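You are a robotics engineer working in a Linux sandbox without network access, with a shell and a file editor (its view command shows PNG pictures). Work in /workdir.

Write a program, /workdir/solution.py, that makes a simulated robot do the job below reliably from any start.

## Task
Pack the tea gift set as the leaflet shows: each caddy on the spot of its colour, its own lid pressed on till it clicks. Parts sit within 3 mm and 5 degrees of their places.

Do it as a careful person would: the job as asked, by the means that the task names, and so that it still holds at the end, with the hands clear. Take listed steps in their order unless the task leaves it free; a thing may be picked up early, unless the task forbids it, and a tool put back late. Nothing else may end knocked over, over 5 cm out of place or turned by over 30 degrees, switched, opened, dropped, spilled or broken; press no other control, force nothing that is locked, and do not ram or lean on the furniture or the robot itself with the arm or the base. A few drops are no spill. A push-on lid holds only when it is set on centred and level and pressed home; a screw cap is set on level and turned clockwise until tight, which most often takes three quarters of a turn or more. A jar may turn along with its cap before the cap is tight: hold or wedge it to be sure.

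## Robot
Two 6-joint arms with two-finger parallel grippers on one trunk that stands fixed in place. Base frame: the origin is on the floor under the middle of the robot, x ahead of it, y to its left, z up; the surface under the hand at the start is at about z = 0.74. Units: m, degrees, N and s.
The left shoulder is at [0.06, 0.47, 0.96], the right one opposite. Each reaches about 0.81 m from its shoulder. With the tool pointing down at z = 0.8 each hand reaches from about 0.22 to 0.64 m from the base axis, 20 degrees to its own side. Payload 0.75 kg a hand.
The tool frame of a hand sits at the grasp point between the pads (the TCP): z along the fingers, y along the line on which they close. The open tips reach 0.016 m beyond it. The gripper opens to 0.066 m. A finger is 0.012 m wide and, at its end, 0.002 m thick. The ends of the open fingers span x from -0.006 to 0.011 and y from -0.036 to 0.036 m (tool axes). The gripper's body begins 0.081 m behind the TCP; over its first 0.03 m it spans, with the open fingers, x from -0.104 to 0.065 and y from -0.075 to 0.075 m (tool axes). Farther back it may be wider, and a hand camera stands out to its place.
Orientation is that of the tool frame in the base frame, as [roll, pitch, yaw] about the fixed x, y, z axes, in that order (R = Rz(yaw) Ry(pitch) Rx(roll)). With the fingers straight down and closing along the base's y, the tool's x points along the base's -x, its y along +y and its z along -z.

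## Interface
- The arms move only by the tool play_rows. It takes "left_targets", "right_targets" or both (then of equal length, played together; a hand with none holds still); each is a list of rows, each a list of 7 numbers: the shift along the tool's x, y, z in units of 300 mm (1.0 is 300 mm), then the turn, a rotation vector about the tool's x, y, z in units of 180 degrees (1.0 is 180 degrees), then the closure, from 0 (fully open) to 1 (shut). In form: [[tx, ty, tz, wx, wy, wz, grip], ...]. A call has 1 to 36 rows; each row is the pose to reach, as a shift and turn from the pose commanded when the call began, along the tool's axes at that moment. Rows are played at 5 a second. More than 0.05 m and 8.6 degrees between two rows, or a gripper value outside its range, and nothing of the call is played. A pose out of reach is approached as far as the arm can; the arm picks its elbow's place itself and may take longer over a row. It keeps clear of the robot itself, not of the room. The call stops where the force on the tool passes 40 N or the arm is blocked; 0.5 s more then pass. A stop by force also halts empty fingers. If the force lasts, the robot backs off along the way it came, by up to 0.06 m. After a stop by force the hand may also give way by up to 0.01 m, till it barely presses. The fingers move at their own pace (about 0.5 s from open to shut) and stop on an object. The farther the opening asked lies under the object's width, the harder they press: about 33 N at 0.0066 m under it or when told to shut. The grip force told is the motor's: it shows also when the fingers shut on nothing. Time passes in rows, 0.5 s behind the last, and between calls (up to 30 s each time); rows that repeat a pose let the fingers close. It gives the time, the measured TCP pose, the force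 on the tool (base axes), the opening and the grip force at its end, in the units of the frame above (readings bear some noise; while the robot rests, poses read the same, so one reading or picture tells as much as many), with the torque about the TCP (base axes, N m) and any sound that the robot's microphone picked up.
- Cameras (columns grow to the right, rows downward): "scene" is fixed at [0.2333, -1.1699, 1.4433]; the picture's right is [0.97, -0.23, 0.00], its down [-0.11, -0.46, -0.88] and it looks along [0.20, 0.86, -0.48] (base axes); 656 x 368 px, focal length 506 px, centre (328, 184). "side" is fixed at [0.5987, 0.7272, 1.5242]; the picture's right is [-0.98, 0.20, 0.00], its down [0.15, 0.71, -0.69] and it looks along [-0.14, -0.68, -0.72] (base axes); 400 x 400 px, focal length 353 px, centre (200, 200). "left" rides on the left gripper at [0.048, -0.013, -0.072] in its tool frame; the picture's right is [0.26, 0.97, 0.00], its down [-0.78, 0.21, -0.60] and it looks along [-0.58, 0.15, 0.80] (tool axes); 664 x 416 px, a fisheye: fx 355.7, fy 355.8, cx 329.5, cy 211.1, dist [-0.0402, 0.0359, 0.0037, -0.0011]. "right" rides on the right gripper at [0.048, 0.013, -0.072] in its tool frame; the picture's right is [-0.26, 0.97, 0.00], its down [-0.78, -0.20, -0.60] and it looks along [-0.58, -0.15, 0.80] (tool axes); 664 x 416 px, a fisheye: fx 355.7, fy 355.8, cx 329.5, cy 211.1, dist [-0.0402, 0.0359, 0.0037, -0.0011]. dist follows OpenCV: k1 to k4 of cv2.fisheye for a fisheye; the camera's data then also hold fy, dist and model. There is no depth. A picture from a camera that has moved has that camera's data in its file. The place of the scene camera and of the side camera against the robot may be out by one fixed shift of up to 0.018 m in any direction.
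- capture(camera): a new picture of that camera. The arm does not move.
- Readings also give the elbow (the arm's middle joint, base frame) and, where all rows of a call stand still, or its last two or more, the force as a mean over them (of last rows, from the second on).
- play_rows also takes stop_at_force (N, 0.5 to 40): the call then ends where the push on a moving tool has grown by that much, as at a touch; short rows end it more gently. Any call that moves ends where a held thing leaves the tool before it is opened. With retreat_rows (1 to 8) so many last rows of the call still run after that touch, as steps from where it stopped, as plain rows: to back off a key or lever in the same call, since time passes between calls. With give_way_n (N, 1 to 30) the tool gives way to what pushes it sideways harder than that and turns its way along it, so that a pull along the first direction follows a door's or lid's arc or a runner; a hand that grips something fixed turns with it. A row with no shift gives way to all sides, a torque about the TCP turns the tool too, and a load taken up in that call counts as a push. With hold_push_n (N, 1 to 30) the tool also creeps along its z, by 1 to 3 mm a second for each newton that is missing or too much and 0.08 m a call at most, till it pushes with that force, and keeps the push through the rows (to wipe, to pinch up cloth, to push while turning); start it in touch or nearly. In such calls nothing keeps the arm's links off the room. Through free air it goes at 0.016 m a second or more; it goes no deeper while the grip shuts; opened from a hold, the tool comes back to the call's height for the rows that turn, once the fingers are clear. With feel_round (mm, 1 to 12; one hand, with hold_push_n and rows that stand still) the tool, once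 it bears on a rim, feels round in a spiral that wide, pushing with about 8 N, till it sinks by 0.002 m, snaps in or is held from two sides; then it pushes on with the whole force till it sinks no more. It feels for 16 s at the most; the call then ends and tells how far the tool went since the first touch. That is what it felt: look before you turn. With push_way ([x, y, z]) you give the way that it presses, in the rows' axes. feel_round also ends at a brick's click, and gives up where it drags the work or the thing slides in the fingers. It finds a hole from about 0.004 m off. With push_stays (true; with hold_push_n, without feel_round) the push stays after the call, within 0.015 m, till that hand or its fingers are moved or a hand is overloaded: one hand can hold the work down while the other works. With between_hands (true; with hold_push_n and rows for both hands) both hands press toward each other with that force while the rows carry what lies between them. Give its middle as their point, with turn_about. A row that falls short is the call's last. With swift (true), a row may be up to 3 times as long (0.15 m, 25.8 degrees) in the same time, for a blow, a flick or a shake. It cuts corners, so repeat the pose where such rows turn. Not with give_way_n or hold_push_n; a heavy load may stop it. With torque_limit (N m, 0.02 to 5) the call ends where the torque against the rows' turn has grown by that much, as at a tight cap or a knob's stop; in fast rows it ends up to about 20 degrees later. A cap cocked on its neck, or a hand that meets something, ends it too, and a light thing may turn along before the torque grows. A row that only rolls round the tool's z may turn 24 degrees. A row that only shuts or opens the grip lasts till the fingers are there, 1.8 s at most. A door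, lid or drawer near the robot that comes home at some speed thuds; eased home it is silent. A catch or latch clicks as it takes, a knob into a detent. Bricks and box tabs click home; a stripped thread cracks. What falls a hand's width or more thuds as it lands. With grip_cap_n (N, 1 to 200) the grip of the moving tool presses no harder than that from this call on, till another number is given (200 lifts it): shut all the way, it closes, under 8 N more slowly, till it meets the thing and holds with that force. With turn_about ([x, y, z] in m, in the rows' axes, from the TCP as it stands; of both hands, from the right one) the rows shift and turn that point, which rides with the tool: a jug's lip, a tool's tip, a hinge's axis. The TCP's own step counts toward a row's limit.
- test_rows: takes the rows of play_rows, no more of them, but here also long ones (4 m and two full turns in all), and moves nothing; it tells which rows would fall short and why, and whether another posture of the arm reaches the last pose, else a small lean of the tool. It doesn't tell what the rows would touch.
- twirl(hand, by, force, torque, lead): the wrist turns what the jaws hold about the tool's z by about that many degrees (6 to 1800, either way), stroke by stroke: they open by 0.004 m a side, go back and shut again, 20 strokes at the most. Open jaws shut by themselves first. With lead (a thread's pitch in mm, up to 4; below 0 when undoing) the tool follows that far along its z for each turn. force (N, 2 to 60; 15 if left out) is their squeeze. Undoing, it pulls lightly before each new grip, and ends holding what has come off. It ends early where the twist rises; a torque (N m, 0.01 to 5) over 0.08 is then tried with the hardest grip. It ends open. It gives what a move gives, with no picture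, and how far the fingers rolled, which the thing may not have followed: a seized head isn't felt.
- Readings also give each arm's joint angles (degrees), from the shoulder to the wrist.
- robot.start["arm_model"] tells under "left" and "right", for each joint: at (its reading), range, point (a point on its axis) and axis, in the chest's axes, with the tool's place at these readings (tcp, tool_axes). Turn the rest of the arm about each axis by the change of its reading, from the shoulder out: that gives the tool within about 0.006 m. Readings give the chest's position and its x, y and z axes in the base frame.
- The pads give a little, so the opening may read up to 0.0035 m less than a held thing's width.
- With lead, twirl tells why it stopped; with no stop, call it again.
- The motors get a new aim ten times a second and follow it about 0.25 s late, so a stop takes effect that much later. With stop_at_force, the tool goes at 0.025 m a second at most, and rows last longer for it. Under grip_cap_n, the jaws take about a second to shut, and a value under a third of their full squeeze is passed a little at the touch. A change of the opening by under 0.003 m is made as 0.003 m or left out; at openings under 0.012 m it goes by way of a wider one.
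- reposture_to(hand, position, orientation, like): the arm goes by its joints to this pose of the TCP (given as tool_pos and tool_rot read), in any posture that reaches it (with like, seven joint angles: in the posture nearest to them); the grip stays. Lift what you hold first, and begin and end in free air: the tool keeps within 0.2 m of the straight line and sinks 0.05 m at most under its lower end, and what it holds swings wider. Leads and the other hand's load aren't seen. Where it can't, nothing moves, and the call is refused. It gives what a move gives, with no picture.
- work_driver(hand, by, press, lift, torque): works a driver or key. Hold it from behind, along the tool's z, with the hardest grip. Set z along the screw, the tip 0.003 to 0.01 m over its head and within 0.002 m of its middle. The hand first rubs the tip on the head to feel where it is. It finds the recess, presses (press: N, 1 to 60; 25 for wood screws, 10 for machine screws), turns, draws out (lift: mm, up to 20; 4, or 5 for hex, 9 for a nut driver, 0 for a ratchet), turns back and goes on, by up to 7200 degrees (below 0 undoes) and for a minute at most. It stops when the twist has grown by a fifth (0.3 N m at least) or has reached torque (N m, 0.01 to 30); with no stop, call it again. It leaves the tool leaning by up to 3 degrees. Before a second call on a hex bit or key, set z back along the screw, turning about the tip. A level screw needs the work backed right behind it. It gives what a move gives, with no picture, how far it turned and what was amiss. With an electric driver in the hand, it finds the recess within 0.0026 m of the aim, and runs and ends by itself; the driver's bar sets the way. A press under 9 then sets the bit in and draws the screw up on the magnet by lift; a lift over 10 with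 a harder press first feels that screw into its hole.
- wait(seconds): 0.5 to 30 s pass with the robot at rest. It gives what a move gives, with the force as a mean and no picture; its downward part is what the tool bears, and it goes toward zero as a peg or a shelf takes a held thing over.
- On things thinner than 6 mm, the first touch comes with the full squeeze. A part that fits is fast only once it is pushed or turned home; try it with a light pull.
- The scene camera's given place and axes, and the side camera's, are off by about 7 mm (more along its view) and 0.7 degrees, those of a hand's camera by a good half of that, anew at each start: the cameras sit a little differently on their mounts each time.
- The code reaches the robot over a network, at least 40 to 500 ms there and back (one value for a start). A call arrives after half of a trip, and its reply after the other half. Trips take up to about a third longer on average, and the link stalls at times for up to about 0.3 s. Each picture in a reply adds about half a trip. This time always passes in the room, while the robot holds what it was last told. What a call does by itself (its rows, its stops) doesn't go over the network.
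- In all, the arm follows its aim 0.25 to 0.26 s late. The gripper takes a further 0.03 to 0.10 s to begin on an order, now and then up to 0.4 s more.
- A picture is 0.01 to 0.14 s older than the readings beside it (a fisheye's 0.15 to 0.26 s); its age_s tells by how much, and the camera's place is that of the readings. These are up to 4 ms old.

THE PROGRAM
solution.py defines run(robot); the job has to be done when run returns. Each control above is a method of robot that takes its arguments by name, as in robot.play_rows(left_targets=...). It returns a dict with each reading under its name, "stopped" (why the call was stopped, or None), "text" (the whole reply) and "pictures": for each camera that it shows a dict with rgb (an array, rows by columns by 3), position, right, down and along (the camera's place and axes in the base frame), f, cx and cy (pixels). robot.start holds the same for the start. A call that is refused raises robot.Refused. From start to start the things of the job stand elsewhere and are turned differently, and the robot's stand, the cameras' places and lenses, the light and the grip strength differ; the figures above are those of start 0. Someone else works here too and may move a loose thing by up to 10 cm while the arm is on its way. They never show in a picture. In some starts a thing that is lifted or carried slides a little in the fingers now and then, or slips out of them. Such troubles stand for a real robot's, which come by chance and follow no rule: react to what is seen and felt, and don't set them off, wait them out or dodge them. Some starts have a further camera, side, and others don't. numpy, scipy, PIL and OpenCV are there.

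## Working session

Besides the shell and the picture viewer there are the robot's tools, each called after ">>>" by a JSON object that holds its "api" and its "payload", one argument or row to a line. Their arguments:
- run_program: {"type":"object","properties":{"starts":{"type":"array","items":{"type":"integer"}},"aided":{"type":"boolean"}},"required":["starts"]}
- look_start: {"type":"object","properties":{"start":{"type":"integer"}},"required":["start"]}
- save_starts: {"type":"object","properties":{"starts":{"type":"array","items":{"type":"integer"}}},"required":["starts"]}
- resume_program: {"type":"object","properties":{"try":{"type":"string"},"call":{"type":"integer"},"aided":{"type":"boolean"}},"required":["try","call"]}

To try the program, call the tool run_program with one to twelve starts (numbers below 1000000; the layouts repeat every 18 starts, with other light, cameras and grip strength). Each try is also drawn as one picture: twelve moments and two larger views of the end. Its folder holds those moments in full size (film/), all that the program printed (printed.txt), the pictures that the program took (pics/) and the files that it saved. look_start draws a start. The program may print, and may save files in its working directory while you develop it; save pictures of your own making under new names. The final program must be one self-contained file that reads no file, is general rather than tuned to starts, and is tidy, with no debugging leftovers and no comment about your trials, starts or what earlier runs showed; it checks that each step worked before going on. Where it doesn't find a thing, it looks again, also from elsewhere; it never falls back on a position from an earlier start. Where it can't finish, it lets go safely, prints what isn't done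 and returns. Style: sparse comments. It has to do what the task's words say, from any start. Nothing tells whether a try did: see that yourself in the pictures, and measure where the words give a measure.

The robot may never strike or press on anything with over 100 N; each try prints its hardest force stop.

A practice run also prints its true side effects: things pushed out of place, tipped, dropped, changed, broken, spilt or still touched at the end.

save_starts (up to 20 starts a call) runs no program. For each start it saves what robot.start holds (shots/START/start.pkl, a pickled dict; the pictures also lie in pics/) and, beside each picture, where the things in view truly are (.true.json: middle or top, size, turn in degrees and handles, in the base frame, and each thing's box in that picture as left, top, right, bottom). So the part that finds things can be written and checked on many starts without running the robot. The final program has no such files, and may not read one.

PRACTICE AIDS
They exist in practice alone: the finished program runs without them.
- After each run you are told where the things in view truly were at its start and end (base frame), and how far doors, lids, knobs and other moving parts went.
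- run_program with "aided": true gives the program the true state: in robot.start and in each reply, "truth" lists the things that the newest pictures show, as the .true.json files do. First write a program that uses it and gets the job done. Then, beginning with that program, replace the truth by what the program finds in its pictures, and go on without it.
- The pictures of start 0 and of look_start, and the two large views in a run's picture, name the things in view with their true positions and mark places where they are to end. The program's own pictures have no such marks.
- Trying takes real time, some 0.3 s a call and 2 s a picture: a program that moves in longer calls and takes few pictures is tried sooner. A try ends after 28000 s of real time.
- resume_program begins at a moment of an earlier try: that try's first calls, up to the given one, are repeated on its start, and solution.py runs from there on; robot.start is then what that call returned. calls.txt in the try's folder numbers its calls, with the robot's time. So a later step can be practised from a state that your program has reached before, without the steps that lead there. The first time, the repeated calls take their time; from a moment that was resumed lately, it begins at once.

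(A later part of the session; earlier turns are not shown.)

```bash
cd /workdir && cat src/a_geom.py src/b_shape.py src/d_models.py
```

```text
"""Packs the tea gift set: dividers, caddies, lids, cups, cover."""
import itertools
import math

import cv2
import numpy as np
from scipy.spatial.transform import Rotation

MM = 0.001
DEG = math.pi / 180
TABLE_Z = 0.740
MAT_Z = 0.749
UP = np.array([0.0, 0.0, 1.0])


# ---------------------------------------------------------------- geometry

def rot(vector):
    return cv2.Rodrigues(np.array(vector, float))[0]


def rot_x(degrees):
    return rot([degrees * DEG, 0, 0])


def rot_y(degrees):
    return rot([0, degrees * DEG, 0])


def rot_z(degrees):
    return rot([0, 0, degrees * DEG])


def rotvec(R):
    return Rotation.from_matrix(R).as_rotvec()


def pose(position=(0, 0, 0), R=None):
    T = np.eye(4)
    T[:3, 3] = position
    if R is not None:
        T[:3, :3] = R
    return T


def inv(T):
    return pose(-T[:3, :3].T @ T[:3, 3], T[:3, :3].T)


def apply(T, points):
    return np.asarray(points, float) @ T[:3, :3].T + T[:3, 3]


def shifted(T, shift):
    return pose(T[:3, 3] + shift, T[:3, :3])


def nudged(T, step):
    """T after a shift and a turn about its own origin, both in the parent's axes."""
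    return pose(T[:3, 3] + step[:3], rot(step[3:]) @ T[:3, :3])


def gap(A, B):
    """The step that nudges B onto A."""
    return np.concatenate([A[:3, 3] - B[:3, 3], rotvec(A[:3, :3] @ B[:3, :3].T)])


def unit(v):
    v = np.asarray(v, float)
    return v / np.maximum(np.linalg.norm(v, axis=-1, keepdims=True), 1e-12)


def norm(v):
    return float(np.linalg.norm(v))


def angle(a, b):
    return math.acos(np.clip(unit(a) @ unit(b), -1, 1)) / DEG


def heading(v):
    return math.atan2(v[1], v[0]) / DEG


def swing(a, b):
    """The smallest rotation that takes direction a to direction b."""
    axis = np.cross(a, b)
    if norm(axis) < 1e-9:
        axis = np.cross(a, [0.6, 0.8, 0.1])
    return rot(unit(axis) * angle(a, b) * DEG)


def spread(x, y, z, roll, pitch, yaw):
    """A pose covariance from deviations in millimetres and degrees."""
    return np.diag(np.square([x * MM, y * MM, z * MM, roll * DEG, pitch * DEG, yaw * DEG]))


def turned(cov, R):
    both = np.kron(np.eye(2), R)
    return both @ cov @ both.T


# ---------------------------------------------------------------- solid models

DIRECTIONS = np.array([[math.sqrt(1 - z * z) * math.cos(2.4 * k), math.sqrt(1 - z * z) * math.sin(2.4 * k), z]
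                       for k, z in enumerate(np.linspace(-0.99, 0.99, 100))])


class Shape:
    """A union of convex prisms and upright cone sections, given in millimetres."""

    def __init__(self):
        self.prisms, self.cones, self.lines, self.circles = [], [], [], []

    def prism(self, near, far, material, cap=None, edges=True):
        """A solid between two matching polygons; cap is the far face's material."""
        near, far = np.array(near, float) * MM, np.array(far, float) * MM
        inside = np.vstack([near, far]).mean(0)
        count = len(near)
        faces = [near, far] + [np.array([near[i - 1], near[i], far[i], far[i - 1]]) for i in range(count)]
        planes = []
        for k, face in enumerate(faces):
            normal = unit(np.cross(face, np.roll(face, -1, 0)).sum(0))
            normal *= np.sign(normal @ (face.mean(0) - inside))
            planes.append([*normal, normal @ face.mean(0), MATERIAL[cap if k == 1 and cap else material]])
        self.prisms.append((np.array(planes), np.vstack([near, far])))
        if edges:
            for i in range(count):
                self.lines += [(near[i - 1], near[i]), (far[i - 1], far[i]), (near[i], far[i])]
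        return self

    def box(self, xs, ys, zs, material, top=None, edges=True):
        outline = [(xs[0], ys[0]), (xs[1], ys[0]), (xs[1], ys[1]), (xs[0], ys[1])]
        return self.prism([(*p, zs[0]) for p in outline], [(*p, zs[1]) for p in outline], material, top, edges)

    def cone(self, zs, radii, material, top=None, bottom=None, at=(0, 0), rims=(0, 1)):
        self.cones.append([*np.multiply([*at, *zs, *radii], MM),
                           *(MATERIAL[m or material] for m in (material, top, bottom))])
        self.circles += [np.multiply([*at, zs[k], radii[k]], MM) for k in rims]
        return self

    def done(self, step):
        width = max([len(p) for p, _ in self.prisms], default=0)
        self.planes = np.array([np.resize(p, (width, 5)) for p, _ in self.prisms])
        self.cones = np.array(self.cones).reshape(-1, 9)
        self.step = step * MM
        points, tangents = [np.zeros((0, 3))], [np.zeros((0, 3))]
        for a, b in self.lines:
            count = int(norm(b - a) / self.step + 0.3)
            points.append(a + np.outer((np.arange(count) + 0.5) / max(count, 1), b - a))
            tangents.append(np.tile(unit(b - a), (count, 1)))
        for x, y, z, radius in self.circles:
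            turn = np.linspace(0, 2 * np.pi, 48, endpoint=False)
            points.append(np.column_stack([x + radius * np.cos(turn), y + radius * np.sin(turn), z + 0 * turn]))
            tangents.append(np.column_stack([-np.sin(turn), np.cos(turn), 0 * turn]))
        self.points, self.tangents = np.vstack(points), np.vstack(tangents)
        corners = [c for _, c in self.prisms]
        for x, y, z0, z1, r0, r1, *_ in self.cones:
            corners.append([[x - max(r0, r1), y - max(r0, r1), z0], [x + max(r0, r1), y + max(r0, r1), z1]])
        corners = np.vstack(corners)
        self.low, self.high = corners.min(0), corners.max(0)
        self.middle, self.radius = (self.low + self.high) / 2, norm(self.high - self.low) / 2
        self.looks = {}
        return self

    def distance(self, points):
        """A lower bound of each point's distance from the solid."""
        nearest = np.full(len(points), np.inf)
        if len(self.planes):
            nearest = (self.planes[..., :3] @ points.T - self.planes[..., 3:4]).max(1).min(0)
        if len(self.cones):
            x, y, z0, z1, r0, r1 = self.cones.T[:6, :, None]
            px, py, pz = points.T
            radial = np.hypot(px - x, py - y) - r0 - (r1 - r0) * np.clip((pz - z0) / (z1 - z0), 0, 1)
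            nearest = np.minimum(nearest, np.maximum(radial, np.maximum(z0 - pz, pz - z1)).min(0))
        return nearest

    def skin(self, step):
        """Points along all of the solid's edges."""
        turn = np.linspace(0, 2 * np.pi, 20, endpoint=False)
        points = [np.column_stack([x + r * np.cos(turn), y + r * np.sin(turn), z + 0 * turn])
                  for x, y, z0, z1, r0, r1, *_ in self.cones for z, r in ((z0, r0), (z1, r1))]
        for _, corners in self.prisms:
            near, far = np.split(corners, 2)
            for a, b in zip([*near, *far, *near], [*np.roll(near, 1, 0), *np.roll(far, 1, 0), *far]):
                points.append(np.linspace(a, b, math.ceil(norm(b - a) / step) + 1))
        points = np.vstack(points)
        return points[np.unique(np.round(points / min(step / 2, 2 * MM)), axis=0, return_index=True)[1]]

    def look(self, k):
        """Surface points seen from direction k and their materials, small areas favoured."""
        if k not in self.looks:
            grid = np.stack(np.meshgrid(*[np.linspace(-1, 1, 70)] * 2, [0]), -1).reshape(-1, 3)
            eye = self.middle + 0.35 * DIRECTIONS[k]
            rays = unit(self.middle + self.radius * grid @ swing(UP, DIRECTIONS[k]).T - eye)
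            depth, material = self.cast(eye, rays)
            hit = np.flatnonzero(np.isfinite(depth) & (material > MATERIAL["hidden"]))
            hit = hit[np.argsort(material[hit], kind="stable")]
            share = np.cumsum(np.bincount(material[hit])[material[hit]] ** -0.5)
            hit = hit[np.searchsorted(share, (np.arange(48) + 0.5) / 48 * share[-1])]
            self.looks[k] = eye + depth[hit, None] * rays[hit], material[hit]
        return self.looks[k]

    def outline(self, eye):
        """Edge samples with tangents, including the cones' silhouettes as seen from eye."""
        points, tangents = [self.points], [self.tangents]
        for x, y, z0, z1, r0, r1, *_ in self.cones:
            count = int((z1 - z0) / self.step + 0.5)
            reach = math.hypot(eye[0] - x, eye[1] - y)
            radius = r0 + (r1 - r0) * (eye[2] - z0) / (z1 - z0)
            if count == 0 or reach <= abs(radius):
                continue
            for sign in (-1, 1):
                turn = math.atan2(eye[1] - y, eye[0] - x) + sign * math.acos(radius / reach)
                a, b = (np.array([x + r * math.cos(turn), y + r * math.sin(turn), z]) for r, z in ((r0, z0), (r1, z1)))
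                points.append(a + np.outer((np.arange(count) + 0.5) / count, b - a))
                tangents.append(np.tile(unit(b - a), (count, 1)))
        return np.vstack(points), np.vstack(tangents)

    def cast(self, eye, rays):
        """Distance to the first hit along each ray, and the material there."""
        depth, material = np.full(len(rays), np.inf), np.zeros(len(rays), int)
        rays = np.where(np.abs(rays) < 1e-9, 1e-9, rays)
        a, b = (self.low - eye) / rays, (self.high - eye) / rays
        near = np.flatnonzero(np.maximum(np.minimum(a, b).max(1), 0) <= np.maximum(a, b).min(1))
        if len(near) == 0:
            return depth, material
        rays, hits, kinds = rays[near], [], []
        with np.errstate(divide="ignore", invalid="ignore"):
            if len(self.planes):
                slope = np.einsum("mkj,nj->kmn", self.planes[..., :3], rays, optimize=True)
                reach = (self.planes[..., 3] - self.planes[..., :3] @ eye).T[..., None] / slope
                enter = np.where(slope < 0, reach, -np.inf)
                first, leave = enter.max(0), np.where(slope > 0, reach, np.inf).min(0)
                hits.append(np.where((first <= leave) & (first > 0), first, np.inf))
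                kinds.append(np.take_along_axis(self.planes[..., 4], enter.argmax(0), 1))
            if len(self.cones):
                x, y, z0, z1, r0, r1, side, top, bottom = self.cones.T[..., None]
                ex, ey, slope = eye[0] - x, eye[1] - y, (r1 - r0) / (z1 - z0)
                radius = r0 + slope * (eye[2] - z0)
                dx, dy, dz = rays.T
                qa = dx * dx + dy * dy - (slope * dz) ** 2
                qb = ex * dx + ey * dy - radius * slope * dz
                t = (-qb - np.sqrt(qb * qb - qa * (ex * ex + ey * ey - radius * radius))) / qa
                z = eye[2] + t * dz
                hits.append(np.where((t > 0) & (z >= z0) & (z <= z1), t, np.inf))
                kinds.append(side + 0 * dz)
                for level, radius, kind in ((z1, r1, top), (z0, r0, bottom)):
                    t = (level - eye[2]) / dz
                    hits.append(np.where((t > 0) & (np.hypot(ex + t * dx, ey + t * dy) <= radius), t, np.inf))
                    kinds.append(kind + 0 * dz)
        hits, kinds = np.vstack(hits), np.vstack(kinds)
        first, each = hits.argmin(0), np.arange(len(near))
        depth[near], material[near] = hits[first, each], kinds[first, each]
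        return depth, material


# ---------------------------------------------------------------- the parts of the set

PITCH = 66
FLOOR = 8
ROW = 33


class Kind:
    """What a thing is: its family and colour, its shape in its own frame and its weight in newtons."""

    def __init__(self, family, shape, weight=0.0, colour=""):
        self.family, self.shape, self.weight, self.colour = family, shape, weight, colour
        self.name = f"{colour} {family}".strip()
        self.round = family in ("caddy", "lid", "cup")
        self.height = shape.high[2]


def finger_shape(sign):
    shape = Shape().prism([(-1.2, 0, 16.75), (8.8, 0, 16.75), (8.8, sign * 1.65, 16.75), (-1.2, sign * 1.65, 16.75)],
                          [(-15.8, sign * 4, -25), (17.3, sign * 4, -25), (17.3, sign * 19.5, -25),
                           (-15.8, sign * 19.5, -25)], "finger")
    knuckle = [(-16.8, -24), (18.3, -24), (38, -36), (40, -50), (30, -75), (-24, -75)]
    return shape.prism([(x, -sign, z) for x, z in knuckle], [(x, sign * 22, z) for x, z in knuckle],
                       "hidden", edges=False).done(2)


def palm_shape():
    shape = Shape().box((-30, 30), (-75, 75), (-115, -78), "hidden").box((-32, 32), (-32, 32), (-230, -115), "hidden")
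    camera = [(56, -66), (68, -82), (52, -94), (40, -78)]
    shape.prism([(x, -26, z) for x, z in camera], [(x, 26, z) for x, z in camera], "hidden")
    return shape.box((-104, -45), (-26, 26), (-160, -105), "hidden").done(12)


def tray_shape(colours):
    shape = Shape().box((-75.8, 75.8), (-141.9, 141.9), (0, 7.9), "red")
    shape.box((-66.2, 66.2), (-132.2, 132.2), (7.9, FLOOR), "cream")
    profile = [(66.2, 132.2, 7.9), (70.2, 136.3, 7.9), (70.2, 136.3, 36.6), (67.6, 133.7, 39.6), (66.2, 132.2, 39.6)]
    for s in (-1, 1):
        shape.prism([(s * x, -y, z) for x, y, z in profile], [(s * x, y, z) for x, y, z in profile], "gold")
        shape.prism([(-x, s * y, z) for x, y, z in profile], [(x, s * y, z) for x, y, z in profile], "gold")
        shape.box((-6, 6), (s * 126, s * 132.2), (FLOOR, 39.6), "hidden", edges=False)
        for y in (-PITCH, 0, PITCH):
            shape.box((s * 60, s * 66.2), (y - 6, y + 6), (FLOOR, 39.6), "hidden", edges=False)
    for k, colour in enumerate(colours):
        shape.cone((FLOOR, FLOOR + 0.05), (22.5, 22.5), colour, at=(ROW, (1.5 - k) * PITCH), rims=(1,))
    return shape.done(6)


def divider_shape(length, notches, from_top):
    shape = Shape()
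    cuts = [-length / 2, *(n + d for n in notches for d in (-2, 2)), length / 2]
    for a, b in zip(cuts[::2], cuts[1::2]):
        outline = [(a + 3 * (a == cuts[0]), 0), (b - 3 * (b == cuts[-1]), 0), (b, 5), (b, 31.6), (a, 31.6), (a, 5)]
        shape.prism([(x, -1.55, z) for x, z in outline], [(x, 1.55, z) for x, z in outline], "red")
    for n in notches:
        shape.box((n - 2, n + 2), (-1.55, 1.55), (0, 16) if from_top else (16, 31.6), "red")
        shape.box((n - 6, n + 6), (-1.7, 1.7), (16, 31.8) if from_top else (0, 16), "hidden", edges=False)
    return shape.done(5)


def holder_shape(length):
    xs = (-length / 2, length / 2)
    return Shape().box(xs, (2.7, 10), (0, 12), "holder").box(xs, (-10, -2.7), (0, 12), "holder").done(5)


def caddy_shape(colour):
    shape = Shape().cone((0, 7), (23.8, 23.8), colour, rims=(0,)).cone((7, 38), (23.8, 23.8), colour + " side", rims=())
    shape.cone((38, 47.5), (23.8, 23.8), colour, rims=(1,)).cone((47.5, 55), (22, 22), "tin", rims=(0,))
    shape.cone((55, 57.2), (22, 21), "tin", rims=(1,))
    return shape.cone((57.2, 57.25), (20, 20), "tea", rims=(1,)).done(3)


def lid_shape(colour):
    return Shape().cone((0, 13), (23.8, 23.8), colour).cone((13, 13.9), (23.8, 23.2), colour, rims=(1,)).done(3)


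def cup_shape():
    shape = Shape().cone((0, 3), (15.9, 16.5), "china").cone((3, 13.1), (16.5, 23.1), "china", rims=(1,))
    shape.cone((13.1, 37.4), (23.1, 24.4), "china", rims=(1,)).cone((37.4, 40.5), (24.4, 24.6), "stripe", rims=(1,))
    shape.cone((40.5, 46.8), (24.6, 25), "china", top="rim", rims=(1,))
    return shape.cone((46.8, 46.85), (22, 22), "bowl", rims=(1,)).done(3)


def cover_shape():
    shape = Shape().box((-140.1, 140.1), (-74.1, 74.1), (0, 69), "red")
    for s in (-1, 1):
        shape.box((-127.3, 127.3), (s * 12, s * 61.2), (69, 69.05), "any")
    turn = (np.arange(8) + 0.5) * np.pi / 4
    u, v = 6.2 * np.cos(turn), 6.2 * np.sin(turn)
    rings = [np.column_stack([x + u * math.cos(tilt * DEG), v, z + u * math.sin(tilt * DEG)])
             for x, z, tilt in ((44.3, 69, 0), (44.3, 85.5, 0), (40, 96, 45), (29.5, 100.3, 90))]
    rings += [ring * [-1, 1, 1] for ring in rings[::-1]]
    for near, far in zip(rings, rings[1:]):
        shape.prism(near, far, "gold")
    return shape.done(6)


FINGERS = {sign: finger_shape(sign) for sign in (-1, 1)}
TABLE = Kind("table", Shape().box((-205, 500), (-580, 1200), (-39, -9), "table", edges=False).done(12))
LEAFLET = Kind("leaflet", Shape().prism([(205, -330, -9), (480, -330, -9), (480, -330, 450), (350, -330, 450)],
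                                        [(205, 170, -9), (480, 170, -9), (480, 170, 450), (350, 170, 450)],
                                        "any", edges=False).done(12))
PLATFORM = Kind("platform", Shape().box((-200, 175), (-700, 700), (500, 840), "any", edges=False).done(12))
UNSEEN = Kind("unseen", Shape().box((250, 900), (-800, 800), (700, 860), "any", edges=False).done(12))
MAT = Kind("mat", Shape().box((-180, 180), (-450, 450), (-9, 0), "mat").done(12))
TRAY = Kind("tray", tray_shape(["spot"] * 4))
LONG = Kind("long divider", divider_shape(262.6, (-PITCH, 0, PITCH), True), 0.2)
SHORT = Kind("short divider", divider_shape(129.8, (0,), False), 0.1)
HOLDERS = {LONG: Kind("holder", holder_shape(160)), SHORT: Kind("holder", holder_shape(80))}
CADDIES = {colour: Kind("caddy", caddy_shape(colour), 0.6, colour) for colour in COLOURS}
LIDS = {colour: Kind("lid", lid_shape(colour), 0.1, colour) for colour in COLOURS}
CUP = Kind("cup", cup_shape(), 0.5)
COVER = Kind("cover", cover_shape(), 1.5)
```

```bash
cd /workdir && cat src/e_arm.py src/f_world.py
```

```text
# ---------------------------------------------------------------- arms

LINKS = np.array([(0, 0, 0), (0.06, 0, 0.3), (0, 0, 0.3), (0, 0, 0), (0, 0, 0), (0, 0, 0.1997)])
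AXES = (2, 1, 1, 2, 1, 2)
LIMITS = np.array([(-120, 120), (-60, 66), (20, 160), (-150, 150), (10, 120), (-166, 166)]) * DEG
SPAN = 0.598
STIFFNESS = np.array([45.0, 265.0, 300.0, 15.0, 100.0, 15.0])
OPEN = 0.066


def chain(q):
    """Joint axes, points on them and the tool's pose, seen from the shoulder."""
    R, p, axes, points = np.eye(3), np.zeros(3), [], []
    for value, axis, link in zip(q, AXES, LINKS):
        axes.append(R[:, axis])
        points.append(p)
        R = R @ rot(value * np.eye(3)[axis])
        p = p + R @ link
    return np.array(axes), np.array(points), pose(p, R)


def jacobian(q, offset=(0, 0, 0)):
    axes, points, T = chain(q)
    return np.vstack([np.cross(axes, T[:3, 3] + offset - points).T, axes.T])


def solve(T):
    """Elbow-up joint angles for a tool pose seen from the shoulder, and the wrist's distance."""
    wrist = T[:3, 3] - LINKS[5, 2] * T[:3, 2]
    upper, fore, crank = norm(LINKS[1]), LINKS[2, 2], math.atan2(LINKS[1, 0], LINKS[1, 2])
    span, yaw = norm(wrist), math.atan2(wrist[1], wrist[0])
    bend = math.acos(max(-1.0, min(1.0, (span ** 2 - upper ** 2 - fore ** 2) / (2 * upper * fore))))
    pitch = math.atan2(norm(wrist[:2]), wrist[2]) - math.atan2(fore * math.sin(bend), upper + fore * math.cos(bend))
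    M = (rot([0, 0, yaw]) @ rot([0, pitch + bend, 0])).T @ T[:3, :3]
    return np.array([yaw, pitch - crank, bend + crank, math.atan2(M[1, 2], M[0, 2]),
                     math.acos(max(-1.0, min(1.0, M[2, 2]))), math.atan2(M[2, 1], -M[2, 0])]), span


def tool(azimuth, lean, roll=0.0):
    """Fingers pointing down, then leaned toward the azimuth; the camera is on the lower side."""
    return rot_z(azimuth) @ rot_y(-lean) @ np.diag([-1.0, 1.0, -1.0]) @ rot_z(roll)


def closure(opening):
    return float(np.clip((OPEN - opening) / OPEN, 0, 1))


def eased(count):
    u = np.arange(1, count + 1) / count
    return u - 0.6 * np.sin(2 * np.pi * u) / (2 * np.pi)


class Arm:
    """One arm: its calibration, its hand, and motion that makes up for joint friction and sag."""

    def __init__(self, robot, side):
        self.robot, self.side = robot, side
        self.sign = sign = 1 if side == "left" else -1
        self.shoulder = np.array([0.06, 0.47 * sign, 0.96])
        right, along = unit([0.256 * sign, 0.9667, 0.0004]), unit([-0.5766, 0.1528 * sign, 0.8026])
        down = unit(np.cross(along, right))
        self.mount = pose([0.0482, -0.0128 * sign, -0.0716], np.column_stack([np.cross(down, along), down, along]))
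        self.camera = self.mount.copy()
        self.offsets, self.base, self.flange = np.zeros(6), pose(self.shoulder), pose()
        self.lag = np.array([[0.15, 2.2, 0.95, 0.2, 0.35, 0.2], [-0.15, 0.3, 0.1, -0.2, -0.2, -0.2]]) * DEG
        self.held, self.grip, self.gain, self.sounds = None, 0.0, np.ones(3), ""
        self.read(robot.start)
        self.command, self.synced = chain(self.q - self.trail(self.q))[2], False

    def read(self, reply):
        R = Rotation.from_euler("xyz", reply[self.side + "_tool_rot"], degrees=True).as_matrix()
        self.width, self.force = reply[self.side + "_width"], np.array(reply[self.side + "_ft_force"])
        self.reply = reply
        self.place(pose(reply[self.side + "_tool_pos"], R))

    def place(self, reading):
        self.q = solve(shifted(reading, -self.shoulder))[0]
        self.hand = Frame(self.true(self.q))
        if self.held:
            self.held.parent = self.hand

    def true(self, q):
        return self.base @ chain(q + self.offsets)[2] @ self.flange

    def joints(self, T, margin=0.0):
        """Readings at which the hand truly is at T, or None where it can't be."""
        q, span = solve(inv(self.base) @ T @ inv(self.flange))
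        q = q - self.offsets
        if span > SPAN - margin or np.any(q < LIMITS[:, 0]) or np.any(q > LIMITS[:, 1]):
            return None
        return q

    def sensitivity(self, q):
        """How the true hand pose changes with the joint offsets, the base and the flange."""
        T, H = self.true(q), np.zeros((6, 18))
        H[:, :6] = np.kron(np.eye(2), self.base[:3, :3]) @ jacobian(q + self.offsets)
        H[:, 6:12] = np.eye(6)
        H[:3, 9:12] = np.cross(np.eye(3), T[:3, 3] - self.base[:3, 3]).T
        H[:, 12:] = np.kron(np.eye(2), T[:3, :3])
        return H

    def correct(self, step):
        self.offsets = self.offsets + step[:6]
        self.base, self.flange = nudged(self.base, step[6:12]), nudged(self.flange, step[12:])

    def sync(self):
        """Makes the commanded pose known again."""
        T = chain(self.q - self.trail(self.q))[2]
        reply = self.robot.reposture_to(
            hand=self.side, position=(T[:3, 3] + self.shoulder).tolist(),
            orientation=Rotation.from_matrix(T[:3, :3]).as_euler("xyz", degrees=True).tolist())
        self.command, self.synced = T, True
        self.read(reply)

    def play(self, aims):
        """Commands a sequence of joint angles; tells whether all of it was played."""
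        poses, last = [], solve(self.command)[0]
        for aim in aims:
            step = gap(chain(aim)[2], chain(last)[2])
            count = math.ceil(max(norm(step[:3]) / 0.04, norm(step[3:]) / (7 * DEG), 0.5))
            poses += [chain(last + (aim - last) * (k + 1) / count)[2] for k in range(count)]
            last = aim
        for first in range(0, len(poses), 36):
            steps = [inv(self.command) @ T for T in poses[first:first + 36]]
            rows = [[*map(float, S[:3, 3] / 0.3), *map(float, rotvec(S[:3, :3]) / np.pi), self.grip] for S in steps]
            self.read(self.robot.play_rows(**{self.side + "_targets": rows}))
            self.command = self.command @ steps[-1]
            self.sounds += self.reply["text"]
            if self.reply["stopped"]:
                self.command, self.synced = chain(self.q - self.trail(self.q))[2], False
                return False
        return True

    def yielding(self, q, force, point):
        """How far the joints give when the tool presses with a force at a point of its frame."""
        return jacobian(q, chain(q)[2][:3, :3] @ point)[:3].T @ force / STIFFNESS

    def trail(self, q, way=np.zeros(6)):
        """How far the joints stay off their command after moving the given way."""
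        lag = self.lag.mean(0) + way * (self.lag[1] - self.lag[0]) / 2
        lag[1] *= max(0.5, norm(chain(q)[1][3, :2]) / 0.52)
        if self.held:
            lag += self.yielding(q, -self.held.kind.weight * UP, self.held.T[:3, 3])
        return lag

    def follow(self, path, free=True, hold=2):
        """Leads the joints along a path, each commanded ahead by its friction; in free air that is relearnt."""
        at, way, aims = self.q.copy(), np.zeros(6), []
        for q in path:
            moves = np.abs(q - at) > 0.05 * DEG
            way, at = np.where(moves, np.sign(q - at), way), np.where(moves, q, at)
            aims.append(q - self.trail(q, way))
        done = self.play(aims + aims[-1:] * hold)
        if done and free:
            miss = np.clip(self.q - path[-1], -0.5 * DEG, 0.5 * DEG) * np.abs(way)
            self.lag += miss * (0.35 + 0.15 * np.outer([-1, 1], way))
        return done

    def line(self, T, step):
        """Joint angles along the straight way to T, or None where it leaves the reach."""
        start = self.true(self.q)
        way = gap(T, start)
        count = math.ceil(max(norm(way[:3]) / step, norm(way[3:]) / (5 * DEG), 0.5))
        path = [self.joints(nudged(start, way * u), -0.004) for u in eased(count)]
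        return None if any(q is None for q in path) else path

    def move(self, T, step=0.02, **options):
        path = self.line(T, step)
        return path is not None and self.follow(path, **options)

    def settle(self, T, within=0.8 * MM):
        """Goes straight to T and corrects what is left over."""
        for _ in range(4):
            if not self.move(T, 0.012):
                return False
            left = gap(T, self.true(self.q))
            if norm(left[:2]) < within and abs(left[2]) < 1.5 * within:
                break
        return True

    def press(self, T, force, point):
        """Goes straight to T and bears down there with a force, at a point of the tool's frame."""
        path = self.line(T, 0.005)
        if path is None:
            return False
        give, rows = self.yielding(path[-1], -force * UP, point), math.ceil(force / 3)
        return self.follow(path + [path[-1] + give * (k + 1) / rows for k in range(rows)], free=False, hold=3)

    def rest(self):
        """Takes the load off the tool where it stands."""
        return self.follow([self.q], free=False)

    def jaws(self, opening):
        self.grip = closure(opening)
        return self.play([solve(self.command)[0]] * 3)

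# ---------------------------------------------------------------- what is known about the room

ARM_PRIOR = np.diag(np.square([*np.multiply([0.7, 0.5, 0.5, 2.5, 2.5, 2.5], DEG), 9 * MM, 4 * MM, 3 * MM,
                               *[0.25 * DEG] * 3, *[1.0 * MM] * 3, *[0.5 * DEG] * 3]))
ARM_DRIFT = np.diag(np.square([*np.multiply([0.02, 0.02, 0.03, 0.06, 0.06, 0.06], DEG), *[0.12 * MM] * 3, *[0] * 9]))
ON_GROUND = spread(3, 3, 0.2, 0.2, 0.2, 2)


class Thing(Frame):
    def __init__(self, kind, T, parent=None):
        super().__init__(T, parent, kind.shape)
        self.kind, self.packed, self.lost = kind, False, False
        self.expected = self.matched = 0

    @property
    def centre(self):
        return apply(self.world, self.shape.middle)

    def correct(self, step):
        self.T = nudged(self.T, step)


def camera_pose(picture):
    u, _, v = np.linalg.svd(np.column_stack([picture["right"], picture["down"], picture["along"]]))
    return pose(picture["position"], u @ v)


class World:
    """The things and the arms' calibrations, under one covariance that every picture narrows."""

    def __init__(self, robot):
        self.robot, self.things, self.slots, self.cov = robot, [], {}, np.zeros((0, 0))
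        self.tray = self.mat = None
        self.surroundings = [Thing(PLATFORM, pose())]
        self.arms = [Arm(robot, "left"), Arm(robot, "right")]
        for arm in self.arms:
            self.reset(arm, ARM_PRIOR)

    def reset(self, owner, cov):
        if owner not in self.slots:
            self.slots[owner] = slice(len(self.cov), len(self.cov) + len(cov))
            self.cov = np.pad(self.cov, (0, len(cov)))
        slot = self.slots[owner]
        self.cov[slot], self.cov[:, slot] = 0, 0
        self.cov[slot, slot] = cov

    def loosen(self, owner, cov):
        self.cov[self.slots[owner], self.slots[owner]] += cov

    def add(self, kind, T, cov):
        thing = Thing(kind, T)
        self.things.append(thing)
        self.reset(thing, cov)
        return thing

    def all(self, family):
        return [thing for thing in self.things if thing.kind.family == family]

    def standing(self, *but):
        """Everything that is known to be somewhere and isn't in a hand."""
        held = [arm.held for arm in self.arms]
        return [thing for thing in self.surroundings + self.things if not (thing.lost or thing in held or thing in but)]

    def scene(self, view):
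        return [thing for thing in self.surroundings + self.things if not thing.lost and view.shows(thing)]

    def view(self, arm, picture=None):
        """A picture from the hand, with the hand where its calibration puts it."""
        picture = picture or self.robot.capture(camera=arm.side)["pictures"][arm.side]
        arm.place(camera_pose(picture) @ inv(arm.mount))
        fingers = [Frame(pose([0, sign * arm.width / 2, 0]), arm.hand, FINGERS[sign]) for sign in (-1, 1)]
        view = View(picture, Frame(arm.camera, arm.hand), fingers, arm.gain)
        view.arm, view.q = arm, arm.q
        self.balance(view)
        return view

    def balance(self, view):
        """Scales the picture's colours till the large surfaces show their usual ones."""
        pixels = view.grid(14).reshape(-1, 2)
        seen = view.sample(pixels)
        if self.mat:
            material = view.cast(view.rays(pixels), self.scene(view))[1]
            plain = np.isin(material, [MATERIAL[name] for name in ("mat", "cream", "table")])
            plain &= misfit(tones(seen), material) < 25
        else:
            material, tone = np.full(len(seen), MATERIAL["mat"]), tones(seen)
            plain = (np.abs(tone[:, 1:]).max(1) < 0.2) & (seen.mean(1) > 55) & (view.rays(pixels)[:, 2] < -0.6)
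        if plain.sum() > 25:
            view.balance(view.gain * np.median(USUAL[material[plain]] / np.maximum(seen[plain], 1), 0))
            view.arm.gain = view.gain

    def fit_camera(self, view):
        """Places the camera on the hand by the outline of the fingers."""
        fit([view], [], {finger: 40 for finger in view.fingers}, [view.frame], spread(3, 3, 3, 0.35, 0.35, 0.35))
        view.arm.camera = view.frame.T

    def absorb(self, H, before, after, change):
        """Spreads what was learnt about the quantities H over everything that is tied to them."""
        gain = self.cov @ H.T @ np.linalg.inv(before)
        cov = self.cov - gain @ (before - after) @ gain.T
        self.cov = (cov + cov.T) / 2
        for owner, slot in self.slots.items():
            owner.correct(gain[slot] @ change)

    def anchor(self, view, thing, seen):
        """Takes in that the view shows the thing roughly at a given place."""
        hand, H = view.frame.parent, np.zeros((3, len(self.cov)))
        carry = np.hstack([np.eye(3), np.cross(np.eye(3), seen - hand.T[:3, 3]).T])
        H[:, self.slots[view.arm]] = -carry @ view.arm.sensitivity(view.q)
        H[:, self.slots[thing]] = np.eye(3, 6)
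        self.absorb(H, H @ self.cov @ H.T + np.eye(3) * (10 * MM) ** 2, 0, seen - thing.T[:3, 3])
        hand.T = view.arm.true(view.q)

    def learn(self, view):
        """Fits the hand and everything known to the view; things that don't match it are left out."""
        arm, hand, scene = view.arm, view.frame.parent, self.scene(view)
        self.loosen(arm, ARM_DRIFT)
        for thing in self.things:
            thing.expected = thing.matched = 0
        things = [thing for thing in scene if thing in self.slots]
        while things:
            free = [hand, *things]
            start = [frame.T for frame in free]
            H = np.zeros((6 * len(free), len(self.cov)))
            H[:6, self.slots[arm]] = arm.sensitivity(view.q)
            for k, thing in enumerate(things, 1):
                H[6 * k:6 * k + 6, self.slots[thing]] = np.eye(6)
            before = H @ self.cov @ H.T
            before[:6, :6] += spread(0.15, 0.15, 0.15, 0.03, 0.03, 0.03) + 0.002 * np.diag(np.diag(before)[:6])
            reaches = {thing: self.doubt(view, thing, before, k) for k, thing in enumerate(things, 1)}
            view.edges, after = fit([view], scene, reaches, free, before)
            for edge in view.edges:
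                edge.body.expected, edge.body.matched = edge.expected, edge.matched()
            change = np.concatenate([gap(frame.T, T) for frame, T in zip(free, start)])
            for frame, T in zip(free, start):
                frame.T = T
            good = [thing for thing in things if thing.matched >= 0.3 * thing.expected or not thing.matched]
            if len(good) == len(things):
                self.absorb(H, before, after, change)
                break
            things = good
        hand.T = arm.true(view.q)
        return view

    @staticmethod
    def doubt(view, thing, cov, k):
        """How many pixels off the thing's edges may be."""
        centre, G = thing.centre, np.zeros((6, len(cov)))
        G[:, 6 * k:6 * k + 6] = np.eye(6)
        if thing.parent is None:
            G[:, :6] = -np.eye(6)
            G[:3, 3:6] = -np.cross(np.eye(3), centre - view.frame.parent.T[:3, 3]).T
        variance, size = np.diag(G @ cov @ G.T), min(thing.shape.radius, 0.15)
        error = math.sqrt(variance[:3].sum() + variance[3:].sum() * size ** 2 / 2)
        return float(np.clip(2 * error * view.focal[0] / max(norm(centre - view.eye) - size / 2, 0.09), 4, 40))

    def look(self, arm):
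        return self.learn(self.view(arm))
```

```bash
cd /workdir && cat src/c_vision.py src/p0_palette.py src/g_search.py
```

```text
# ---------------------------------------------------------------- pictures and model fitting

def tones(rgb):
    """Log brightness and two log colour ratios."""
    v = np.log(np.maximum(rgb, 0) + 10.0)
    return np.stack([v.mean(-1), v[..., 0] - v[..., 1], v[..., 2] - (v[..., 0] + v[..., 1]) / 2], -1)


MATERIAL = {name: k for k, name in enumerate([*PALETTE, *MIXTURES])}
SHADES = np.array([np.resize([MATERIAL[n] for n in MIXTURES.get(name, [name])], 4) for name in MATERIAL])
USUAL = np.array([p[:3] for p in PALETTE.values()], float)
TONE = tones(USUAL)
TONE_WIDTH = np.array([p[3:] for p in PALETTE.values()], float)


def misfit(tone, material):
    shades = SHADES[material]
    return np.square((tone[..., None, :] - TONE[shades]) / TONE_WIDTH[shades]).sum(-1).min(-1)


class Frame:
    """A pose within a parent frame, perhaps with a solid shape."""

    def __init__(self, T, parent=None, shape=None):
        self.T, self.parent, self.shape = T, parent, shape

    @property
    def world(self):
        return self.T if self.parent is None else self.parent.world @ self.T

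    def within(self, other):
        return self is other or (self.parent is not None and self.parent.within(other))


class View:
    """One fisheye picture, the frame of the camera that took it, and the fingers in front of it."""

    def __init__(self, picture, frame, fingers, gain):
        self.frame, self.fingers = frame, fingers
        self.focal = np.array([picture["f"], picture.get("fy", picture["f"])])
        self.centre = np.array([picture["cx"], picture["cy"]]) - 0.5
        self.dist = np.asarray(picture.get("dist", np.zeros(4)), float)
        self.raw = np.asarray(picture["rgb"])
        self.size = np.array(self.raw.shape[1::-1])
        self.balance(gain)

    def balance(self, gain):
        self.gain = np.array(gain, float)
        light = cv2.GaussianBlur(np.square(self.raw, dtype=np.float32), (0, 0), 0.6)
        self.rgb = np.sqrt(light) * self.gain.astype(np.float32)

    def grid(self, step):
        return np.stack(np.meshgrid(*(np.arange(step / 2 - 0.5, n, step) for n in self.size)), -1)

    def weigh(self):
        """Rates each pixel for each material against the bare ground."""
        tone = tones(cv2.resize(self.rgb, self.size // 2, interpolation=cv2.INTER_AREA)).astype(np.float32)
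        off = [np.square((tone - np.float32(usual)) / np.float32(width)).sum(-1) for usual, width in zip(TONE, TONE_WIDTH)]
        likeness = np.exp(np.array(off) / -12)[SHADES].max(1)
        ground = np.maximum(likeness[[MATERIAL["mat"], MATERIAL["table"]]].max(0), 0.2)
        self.evidence = np.array([cv2.dilate(layer, np.ones((2, 2))) for layer in likeness - ground])
        self.clear = np.ones(ground.shape, bool)
        self.mask([])

    def mask(self, known):
        """Leaves what the fingers and known bodies cover out of searches."""
        grid = self.grid(6)
        covered = np.isfinite(self.cast(self.rays(grid.reshape(-1, 2)), known)[0]).reshape(grid.shape[:2])
        self.clear &= cv2.resize(covered.astype(np.float32), self.size // 2) < 0.3

    def shows(self, body):
        centre = apply(body.world, body.shape.middle)
        off = math.asin(min(1.0, body.shape.radius / norm(centre - self.eye))) / DEG
        return off > 60 or angle(centre - self.eye, self.frame.world[:3, 2]) < 62 + off

    def _bent(self, theta):
        return theta * np.polyval([*self.dist[::-1], 1], theta * theta)

    def project(self, points):
        T = self.frame.world
        local = (points - T[:3, 3]) @ T[:3, :3]
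        off = np.maximum(np.hypot(local[..., 0], local[..., 1]), 1e-9)
        theta = np.minimum(np.arctan2(off, local[..., 2]), 1.4)
        return local[..., :2] * (self._bent(theta) / off)[..., None] * self.focal + self.centre

    def rays(self, pixels):
        flat = (pixels - self.centre) / self.focal
        bent = np.maximum(np.hypot(flat[..., 0], flat[..., 1]), 1e-9)
        table = np.linspace(0, 1.4, 400)
        theta = np.interp(bent, self._bent(table), table)
        local = np.concatenate([flat * (np.sin(theta) / bent)[..., None], np.cos(theta)[..., None]], -1)
        return local @ self.frame.world[:3, :3].T

    @property
    def eye(self):
        return self.frame.world[:3, 3]

    def inside(self, pixels, margin=2):
        return np.all((pixels >= margin) & (pixels <= self.size - 1 - margin), -1)

    def sample(self, pixels, image=None):
        image = self.rgb if image is None else image
        flat = pixels.reshape(-1, 2).astype(np.float32)
        padded = np.vstack([flat, np.zeros((512 - len(flat) % 512, 2), np.float32)]).reshape(-1, 512, 2)
        values = cv2.remap(image, padded, None, cv2.INTER_LINEAR, borderMode=cv2.BORDER_REPLICATE)
        return values.reshape(-1, *image.shape[2:])[:len(flat)].reshape(pixels.shape[:-1] + image.shape[2:])

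    def cast(self, rays, scene):
        """Depth, material and index of the body that each ray meets first."""
        depth = np.full(len(rays), np.inf)
        material, owner = np.zeros(len(rays), int), np.full(len(rays), -1)
        for k, body in enumerate([*scene, *self.fingers]):
            T = body.world
            d, m = body.shape.cast((self.eye - T[:3, 3]) @ T[:3, :3], rays @ T[:3, :3])
            nearer = d < depth
            depth[nearer], material[nearer], owner[nearer] = d[nearer], m[nearer], k
        return depth, material, owner


class Edges:
    """The colour edges of one body that a view should show, and where they were found."""

    def __init__(self, view, body, scene, reach):
        self.view, self.body, self.reach = view, body, reach
        T = body.world
        points, tangents = body.shape.outline(apply(inv(T), view.eye))
        world = apply(T, points)
        pixels = view.project(world)
        keep = np.flatnonzero(view.inside(pixels, 5))
        distance = np.linalg.norm(world[keep] - view.eye, axis=1)
        keep = keep[view.cast(unit(world[keep] - view.eye), scene)[0] > distance - 1.5 * MM]
        along = view.project(world[keep] + MM * tangents[keep] @ T[:3, :3].T) - pixels[keep]
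        normals = unit(along)[:, ::-1] * [1, -1]
        probes = pixels[keep, None] + np.array([-2.6, -0.7, 0.7, 2.6])[:, None] * normals[:, None]
        sides = view.cast(view.rays(probes.reshape(-1, 2)), scene)[1].reshape(-1, 4)
        clean = (sides[:, 0] == sides[:, 1]) & (sides[:, 2] == sides[:, 3]) & (sides[:, 1] != sides[:, 2])
        clean &= (sides != MATERIAL["hidden"]).all(1) & (np.linalg.norm(along, axis=1) > 0.15)
        cells = np.column_stack([np.round(pixels[keep] / 4), sides[:, 1:3].min(1), sides[:, 1:3].max(1)])[clean]
        chosen = np.flatnonzero(clean)[np.unique(cells, axis=0, return_index=True)[1]]
        self.points, self.pixels = points[keep][chosen], pixels[keep][chosen]
        self.normals, self.sides = normals[chosen], sides[chosen, 1:3]
        self.expected = len(chosen)
        self._search(int(reach))

    def _search(self, reach):
        steps = np.arange(-reach - 3, reach + 4, dtype=float)
        line = self.pixels[:, None] + steps[:, None] * self.normals[:, None]
        across = self.normals[:, None, ::-1] * [1.3, -1.3]
        rgb = sum(self.view.sample(line + k * across) for k in (-1, 0, 1)) / 3
        tone = tones(rgb)
        before, after = (tone[:, :-6] + tone[:, 1:-5]) / 2, (tone[:, 6:] + tone[:, 5:-1]) / 2
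        first, second = self.sides[:, :1], self.sides[:, 1:]
        cost = misfit(before, first) + misfit(after, second)
        swapped = misfit(before, second) + misfit(after, first)
        slope = np.linalg.norm(np.square(rgb[:, 2:]) - np.square(rgb[:, :-2]), axis=2)
        low, mid, high = slope[:, 1:-3], slope[:, 2:-2], slope[:, 3:-1]
        contrast = np.linalg.norm((after - before) * [1, 1.5, 1.5], axis=2)
        good = (mid >= low) & (mid > high) & (mid > 350) & (contrast > 0.1) & (cost < 22) & (cost < swapped + 1)
        good &= self.view.inside(line[:, 3:-3], 3)
        score = cost - 8 * np.minimum(contrast, 0.6) + 4 * np.square(steps[3:-3] / reach)
        best = np.where(good, score, np.inf).argmin(1) if len(good) else np.zeros(0, int)
        each = np.arange(len(best))
        low, mid, high = low[each, best], mid[each, best], high[each, best]
        self.offsets = steps[3:-3][best] + 0.5 * (high - low) / np.maximum(2 * mid - low - high, 1e-6)
        self.found = good[each, best]

    def residuals(self):
        """Pixel residuals, their gradients by the world points, and those points."""
        world = apply(self.body.world, self.points[self.found])
        moved = self.view.project(world + np.vstack([np.zeros(3), 1e-5 * np.eye(3)])[:, None])
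        along = ((moved - self.pixels[self.found]) * self.normals[self.found]).sum(2)
        return along[0] - self.offsets[self.found], (along[1:] - along[0]).T / 1e-5, world

    def matched(self, within=1.5):
        return int((np.abs(self.residuals()[0]) < within).sum())


def fit(views, scene, reaches, free, cov):
    """Moves the free frames, within their joint covariance, till the bodies' edges match the views.

    reaches tells for each body how many pixels off its edges may be at first.
    Returns the edges and the frames' new covariance.
    """
    start, prior = [frame.T for frame in free], np.linalg.inv(cov)
    passes = 2 + max(0, math.ceil(math.log(max(reaches.values(), default=3) / 5, 1.8)))
    edges, info = [], prior
    for level in range(passes):
        edges = [Edges(view, body, scene, max(3, reach / 1.8 ** level))
                 for view in views for body, reach in reaches.items()]
        for share in np.geomspace(1 / 2, 1 / 6, 4):
            info = prior.copy()
            pull = prior @ np.concatenate([gap(T, frame.T) for T, frame in zip(start, free)])
            for edge in (e for e in edges if e.found.any()):
                residual, gradient, world = edge.residuals()
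                J = np.zeros((len(residual), len(pull)))
                for k, frame in enumerate(free):
                    sign = edge.body.within(frame) - edge.view.frame.within(frame)
                    if sign:
                        R = np.eye(3) if frame.parent is None else frame.parent.world[:3, :3]
                        lever = np.cross(world - frame.world[:3, 3], gradient)
                        J[:, 6 * k:6 * k + 6] = sign * np.hstack([gradient @ R, lever @ R])
                width = max(0.6, share * edge.reach)
                weight = 1 / np.square(1 + np.square(residual / (2 * width))) / (0.5 + len(residual) / 60)
                info += (J.T * weight) @ J
                pull -= J.T @ (weight * residual)
            for frame, step in zip(free, np.linalg.solve(info, pull).reshape(-1, 6)):
                frame.T = nudged(frame.T, step)
    return edges, np.linalg.inv(info)


def agreement(views, shape, poses, skip=1):
    """How well the views' colours bear out the shape at each pose, from -1 to 1."""
    R, total, count = poses[:, :3, :3], np.zeros(len(poses)), np.zeros(len(poses))
    middles = R @ shape.middle + poses[:, :3, 3]
    for view in views:
        distance = np.linalg.norm(view.eye - middles, axis=1)
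        seen = np.flatnonzero(view.inside(view.project(middles), -20) & (distance < 0.55))
        nearest = (np.einsum("nij,ni->nj", R[seen], view.eye - middles[seen]) @ DIRECTIONS.T).argmax(1)
        for k in np.unique(nearest):
            group, (points, material) = seen[nearest == k], shape.look(k)
            pixels = view.project(points[::skip] @ R[group].transpose(0, 2, 1) + poses[group, None, :3, 3])
            x, y = np.moveaxis(np.clip(pixels / 2 + 0.25, 0, view.size // 2 - 1).astype(int), -1, 0)
            weight = (view.inside(pixels) & view.clear[y, x]) * skip * np.minimum(0.33 / distance[group, None], 1) ** 2
            total[group] += (view.evidence[material[::skip], y, x] * weight).sum(1)
            count[group] += weight.sum(1)
    return total / (count + 16)


# Usual colour of each surface, and how far its three tones may stray.
PALETTE = {
    "any": (90, 90, 90, 9.0, 9.0, 9.0),
    "hidden": (30, 30, 30, 9.0, 9.0, 9.0),
    "finger": (28, 27, 25, 0.35, 0.08, 0.11),
    "mat": (101, 104, 102, 0.28, 0.06, 0.07),
    "table": (127, 95, 58, 0.30, 0.08, 0.16),
    "holder": (79, 65, 47, 0.38, 0.08, 0.10),
    "cream": (170, 158, 133, 0.32, 0.06, 0.08),
    "gold": (114, 86, 37, 0.35, 0.08, 0.17),
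    "red": (77, 28, 27, 0.45, 0.23, 0.14),
    "green": (35, 72, 46, 0.30, 0.19, 0.11),
    "blue": (33, 56, 98, 0.30, 0.16, 0.21),
    "orange": (152, 78, 34, 0.28, 0.10, 0.23),
    "black": (29, 28, 29, 0.35, 0.07, 0.09),
    "label": (125, 118, 100, 0.30, 0.09, 0.11),
    "tin": (90, 86, 79, 0.38, 0.10, 0.16),
    "tea": (34, 39, 24, 0.35, 0.08, 0.14),
    "china": (124, 126, 122, 0.30, 0.05, 0.08),
    "rim": (166, 168, 169, 0.25, 0.05, 0.07),
    "bowl": (80, 83, 80, 0.32, 0.05, 0.07),
    "stripe": (64, 74, 96, 0.35, 0.11, 0.19),
}
COLOURS = ("green", "blue", "orange", "black")
MIXTURES = {"spot": COLOURS, **{colour + " side": (colour, "label") for colour in COLOURS}}


# ---------------------------------------------------------------- finding things

ROOM = np.array([(0.27, -0.66), (0.82, 0.60)])


def lattice(low, high, step):
    return np.stack(np.meshgrid(*(np.arange(a, b, step) for a, b in zip(low, high))), -1).reshape(-1, 2)


def overhang(mat, places):
    """How far places lie outside the mat, and the outward direction."""
    local = (places - mat.T[:2, 3]) @ mat.T[:2, :2]
    outside = (local - np.clip(local, MAT.shape.low[:2], MAT.shape.high[:2])) @ mat.T[:2, :2].T
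    return np.linalg.norm(outside, axis=-1), unit(outside)


def level_poses(places, yaws, z=MAT_Z):
    poses = np.repeat([pose(R=rot_z(yaw)) for yaw in yaws], len(places), 0)
    poses[:, :2, 3], poses[:, 2, 3] = np.tile(places, (len(yaws), 1)), z
    return poses


def standing_poses(kind, mat, places):
    """Round things on their foot: on the mat, on the table, or leaning over the mat's edge."""
    out, direction = overhang(mat, places)
    foot = kind.shape.cones[0, 4]
    tilt = np.where((out > 0) & (out < foot), np.arcsin((MAT_Z - TABLE_Z) / (foot + out)), 0)
    poses = level_poses(places, [0], np.where(out < foot, MAT_Z - out * np.tan(tilt), TABLE_Z))
    poses[:, :3, :3] = Rotation.from_rotvec(np.cross(UP, np.pad(direction, ((0, 0), (0, 1)))) * tilt[:, None]).as_matrix()
    return poses


def lying_poses(kind, mat, places):
    lying = pose(R=rot_y(87 if kind is CUP else 90))
    ground = np.where(overhang(mat, places)[0] > 0, TABLE_Z, MAT_Z)
    yaws = range(0, 360, 20)
    return level_poses(places, yaws, np.tile(ground, len(yaws)) + 23.7 * MM) @ lying @ pose(-kind.shape.middle)


def tilt_of(T):
    return angle(T[:3, 2], UP)


def rest_spread(world, kind, T, across):
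    """How uncertain a resting pose is; only by the mat's edge or on its side can a thing be out of level."""
    edge = overhang(world.mat, T[:2, 3] + 0.006 * DIRECTIONS[44:56, :2])[0] if kind.round else np.zeros(1)
    if tilt_of(T) > 45:
        return spread(across, across, 3, 8, 8, 8)
    if edge.max() > 0 and edge.min() < 0.025:
        return spread(across, across, 2.5, 7, 7, 1)
    return spread(across, across, 0.15, 0.1, 0.1, 1 if kind.round else across)


def candidates(world, kind, low, high):
    """Sets of poses in which the kind may rest within a rectangle, the likelier set first."""
    if kind is TRAY or kind is COVER:
        yield level_poses(lattice(low, high, 0.014), range(0, 360 if kind is TRAY else 180, 8))
    elif not kind.round:
        places = lattice(low, high, 0.005)
        yield level_poses(places[overhang(world.mat, places)[0] == 0], range(0, 180, 10))
    else:
        yield standing_poses(kind, world.mat, lattice(low, high, 0.005))
        if kind.family != "lid":
            yield lying_poses(kind, world.mat, lattice(low, high, 0.009))


def sharpen(views, kind, T):
    """The best-fitting level pose in the close neighbourhood of T."""
    for step in (3 * MM, 1.2 * MM):
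        near = level_poses(lattice((-2 * step,) * 2, (2.1 * step,) * 2, step) * [2, 1], np.arange(-3, 4) * step * 500, 0)
        T = T @ near[agreement(views, kind.shape, T @ near).argmax()]
    return T


def taken(points, others):
    """Which points lie within other things."""
    inside = np.zeros(len(points), bool)
    for other in others:
        if other.kind not in (TABLE, MAT, TRAY):
            inside |= other.shape.distance(apply(inv(other.world), points)) < 6 * MM
    return inside


def settle_in(world, kind, views, T):
    """Fits the kind to the views from near T; gives the share of its edges that they show, and the pose."""
    thing = Thing(kind, T if kind.round else sharpen(views, kind, T))
    showing = [view for view in views if view.shows(thing) and norm(view.eye - thing.centre) < 0.5]
    reach = min(22, 3 + 1.8 / min([norm(view.eye - thing.centre) for view in showing], default=1))
    scene = [thing, *(other for other in world.standing() if other.kind is not TRAY or kind is not TRAY)]
    edges, _ = fit(showing, scene, {thing: reach}, [thing], rest_spread(world, kind, thing.T, 4))
    if kind.round and tilt_of(thing.T) < 45 and overhang(world.mat, thing.T[:2, 3])[0] > 0:
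        thing.T = standing_poses(kind, world.mat, thing.T[None, :2, 3])[0]
        edges, _ = fit(showing, scene, {thing: 5}, [thing], spread(2, 2, 1, 3, 3, 1))
    return sum(edge.matched(1.8) for edge in edges) / (sum(edge.expected for edge in edges) + 15), thing.T


def sightings(world, kind, views, count=1, low=ROOM[0], high=ROOM[1]):
    """Up to count poses at which both colours and edges show a thing of the kind, the best first."""
    found = []
    for poses in candidates(world, kind, low, high):
        if len(poses) > 5000:
            poses = poses[~taken(poses[:, :3, :3] @ kind.shape.middle + poses[:, :3, 3], world.standing())]
            poses = poses[np.argsort(-agreement(views, kind.shape, poses, 6))[:4000]]
        middles = poses[:, :3, :3] @ kind.shape.middle + poses[:, :3, 3]
        scores = np.where(taken(middles, world.standing()), -1, agreement(views, kind.shape, poses))
        for _ in range(2 * count + 2):
            if not np.any(scores > 0.005) or sum(share > 0.8 for _, share, _ in found) >= count:
                break
            best = scores.argmax()
            scores[np.linalg.norm(middles - middles[best], axis=1) < 0.03] = -1
            share, T = settle_in(world, kind, views, poses[best])
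            found.append((share + agreement(views, kind.shape, T[None])[0], share, T))
        if sum(share > 0.72 for _, share, _ in found) >= count:
            break
    best = []
    for _, share, T in sorted(found, key=lambda f: -f[0]):
        apart = all(norm(apply(T, kind.shape.middle) - apply(other, kind.shape.middle)) > 0.03 for other in best)
        if apart and share > (0.3 if kind in HOLDERS else 0.45):
            best.append(T)
    return best[:count]
```

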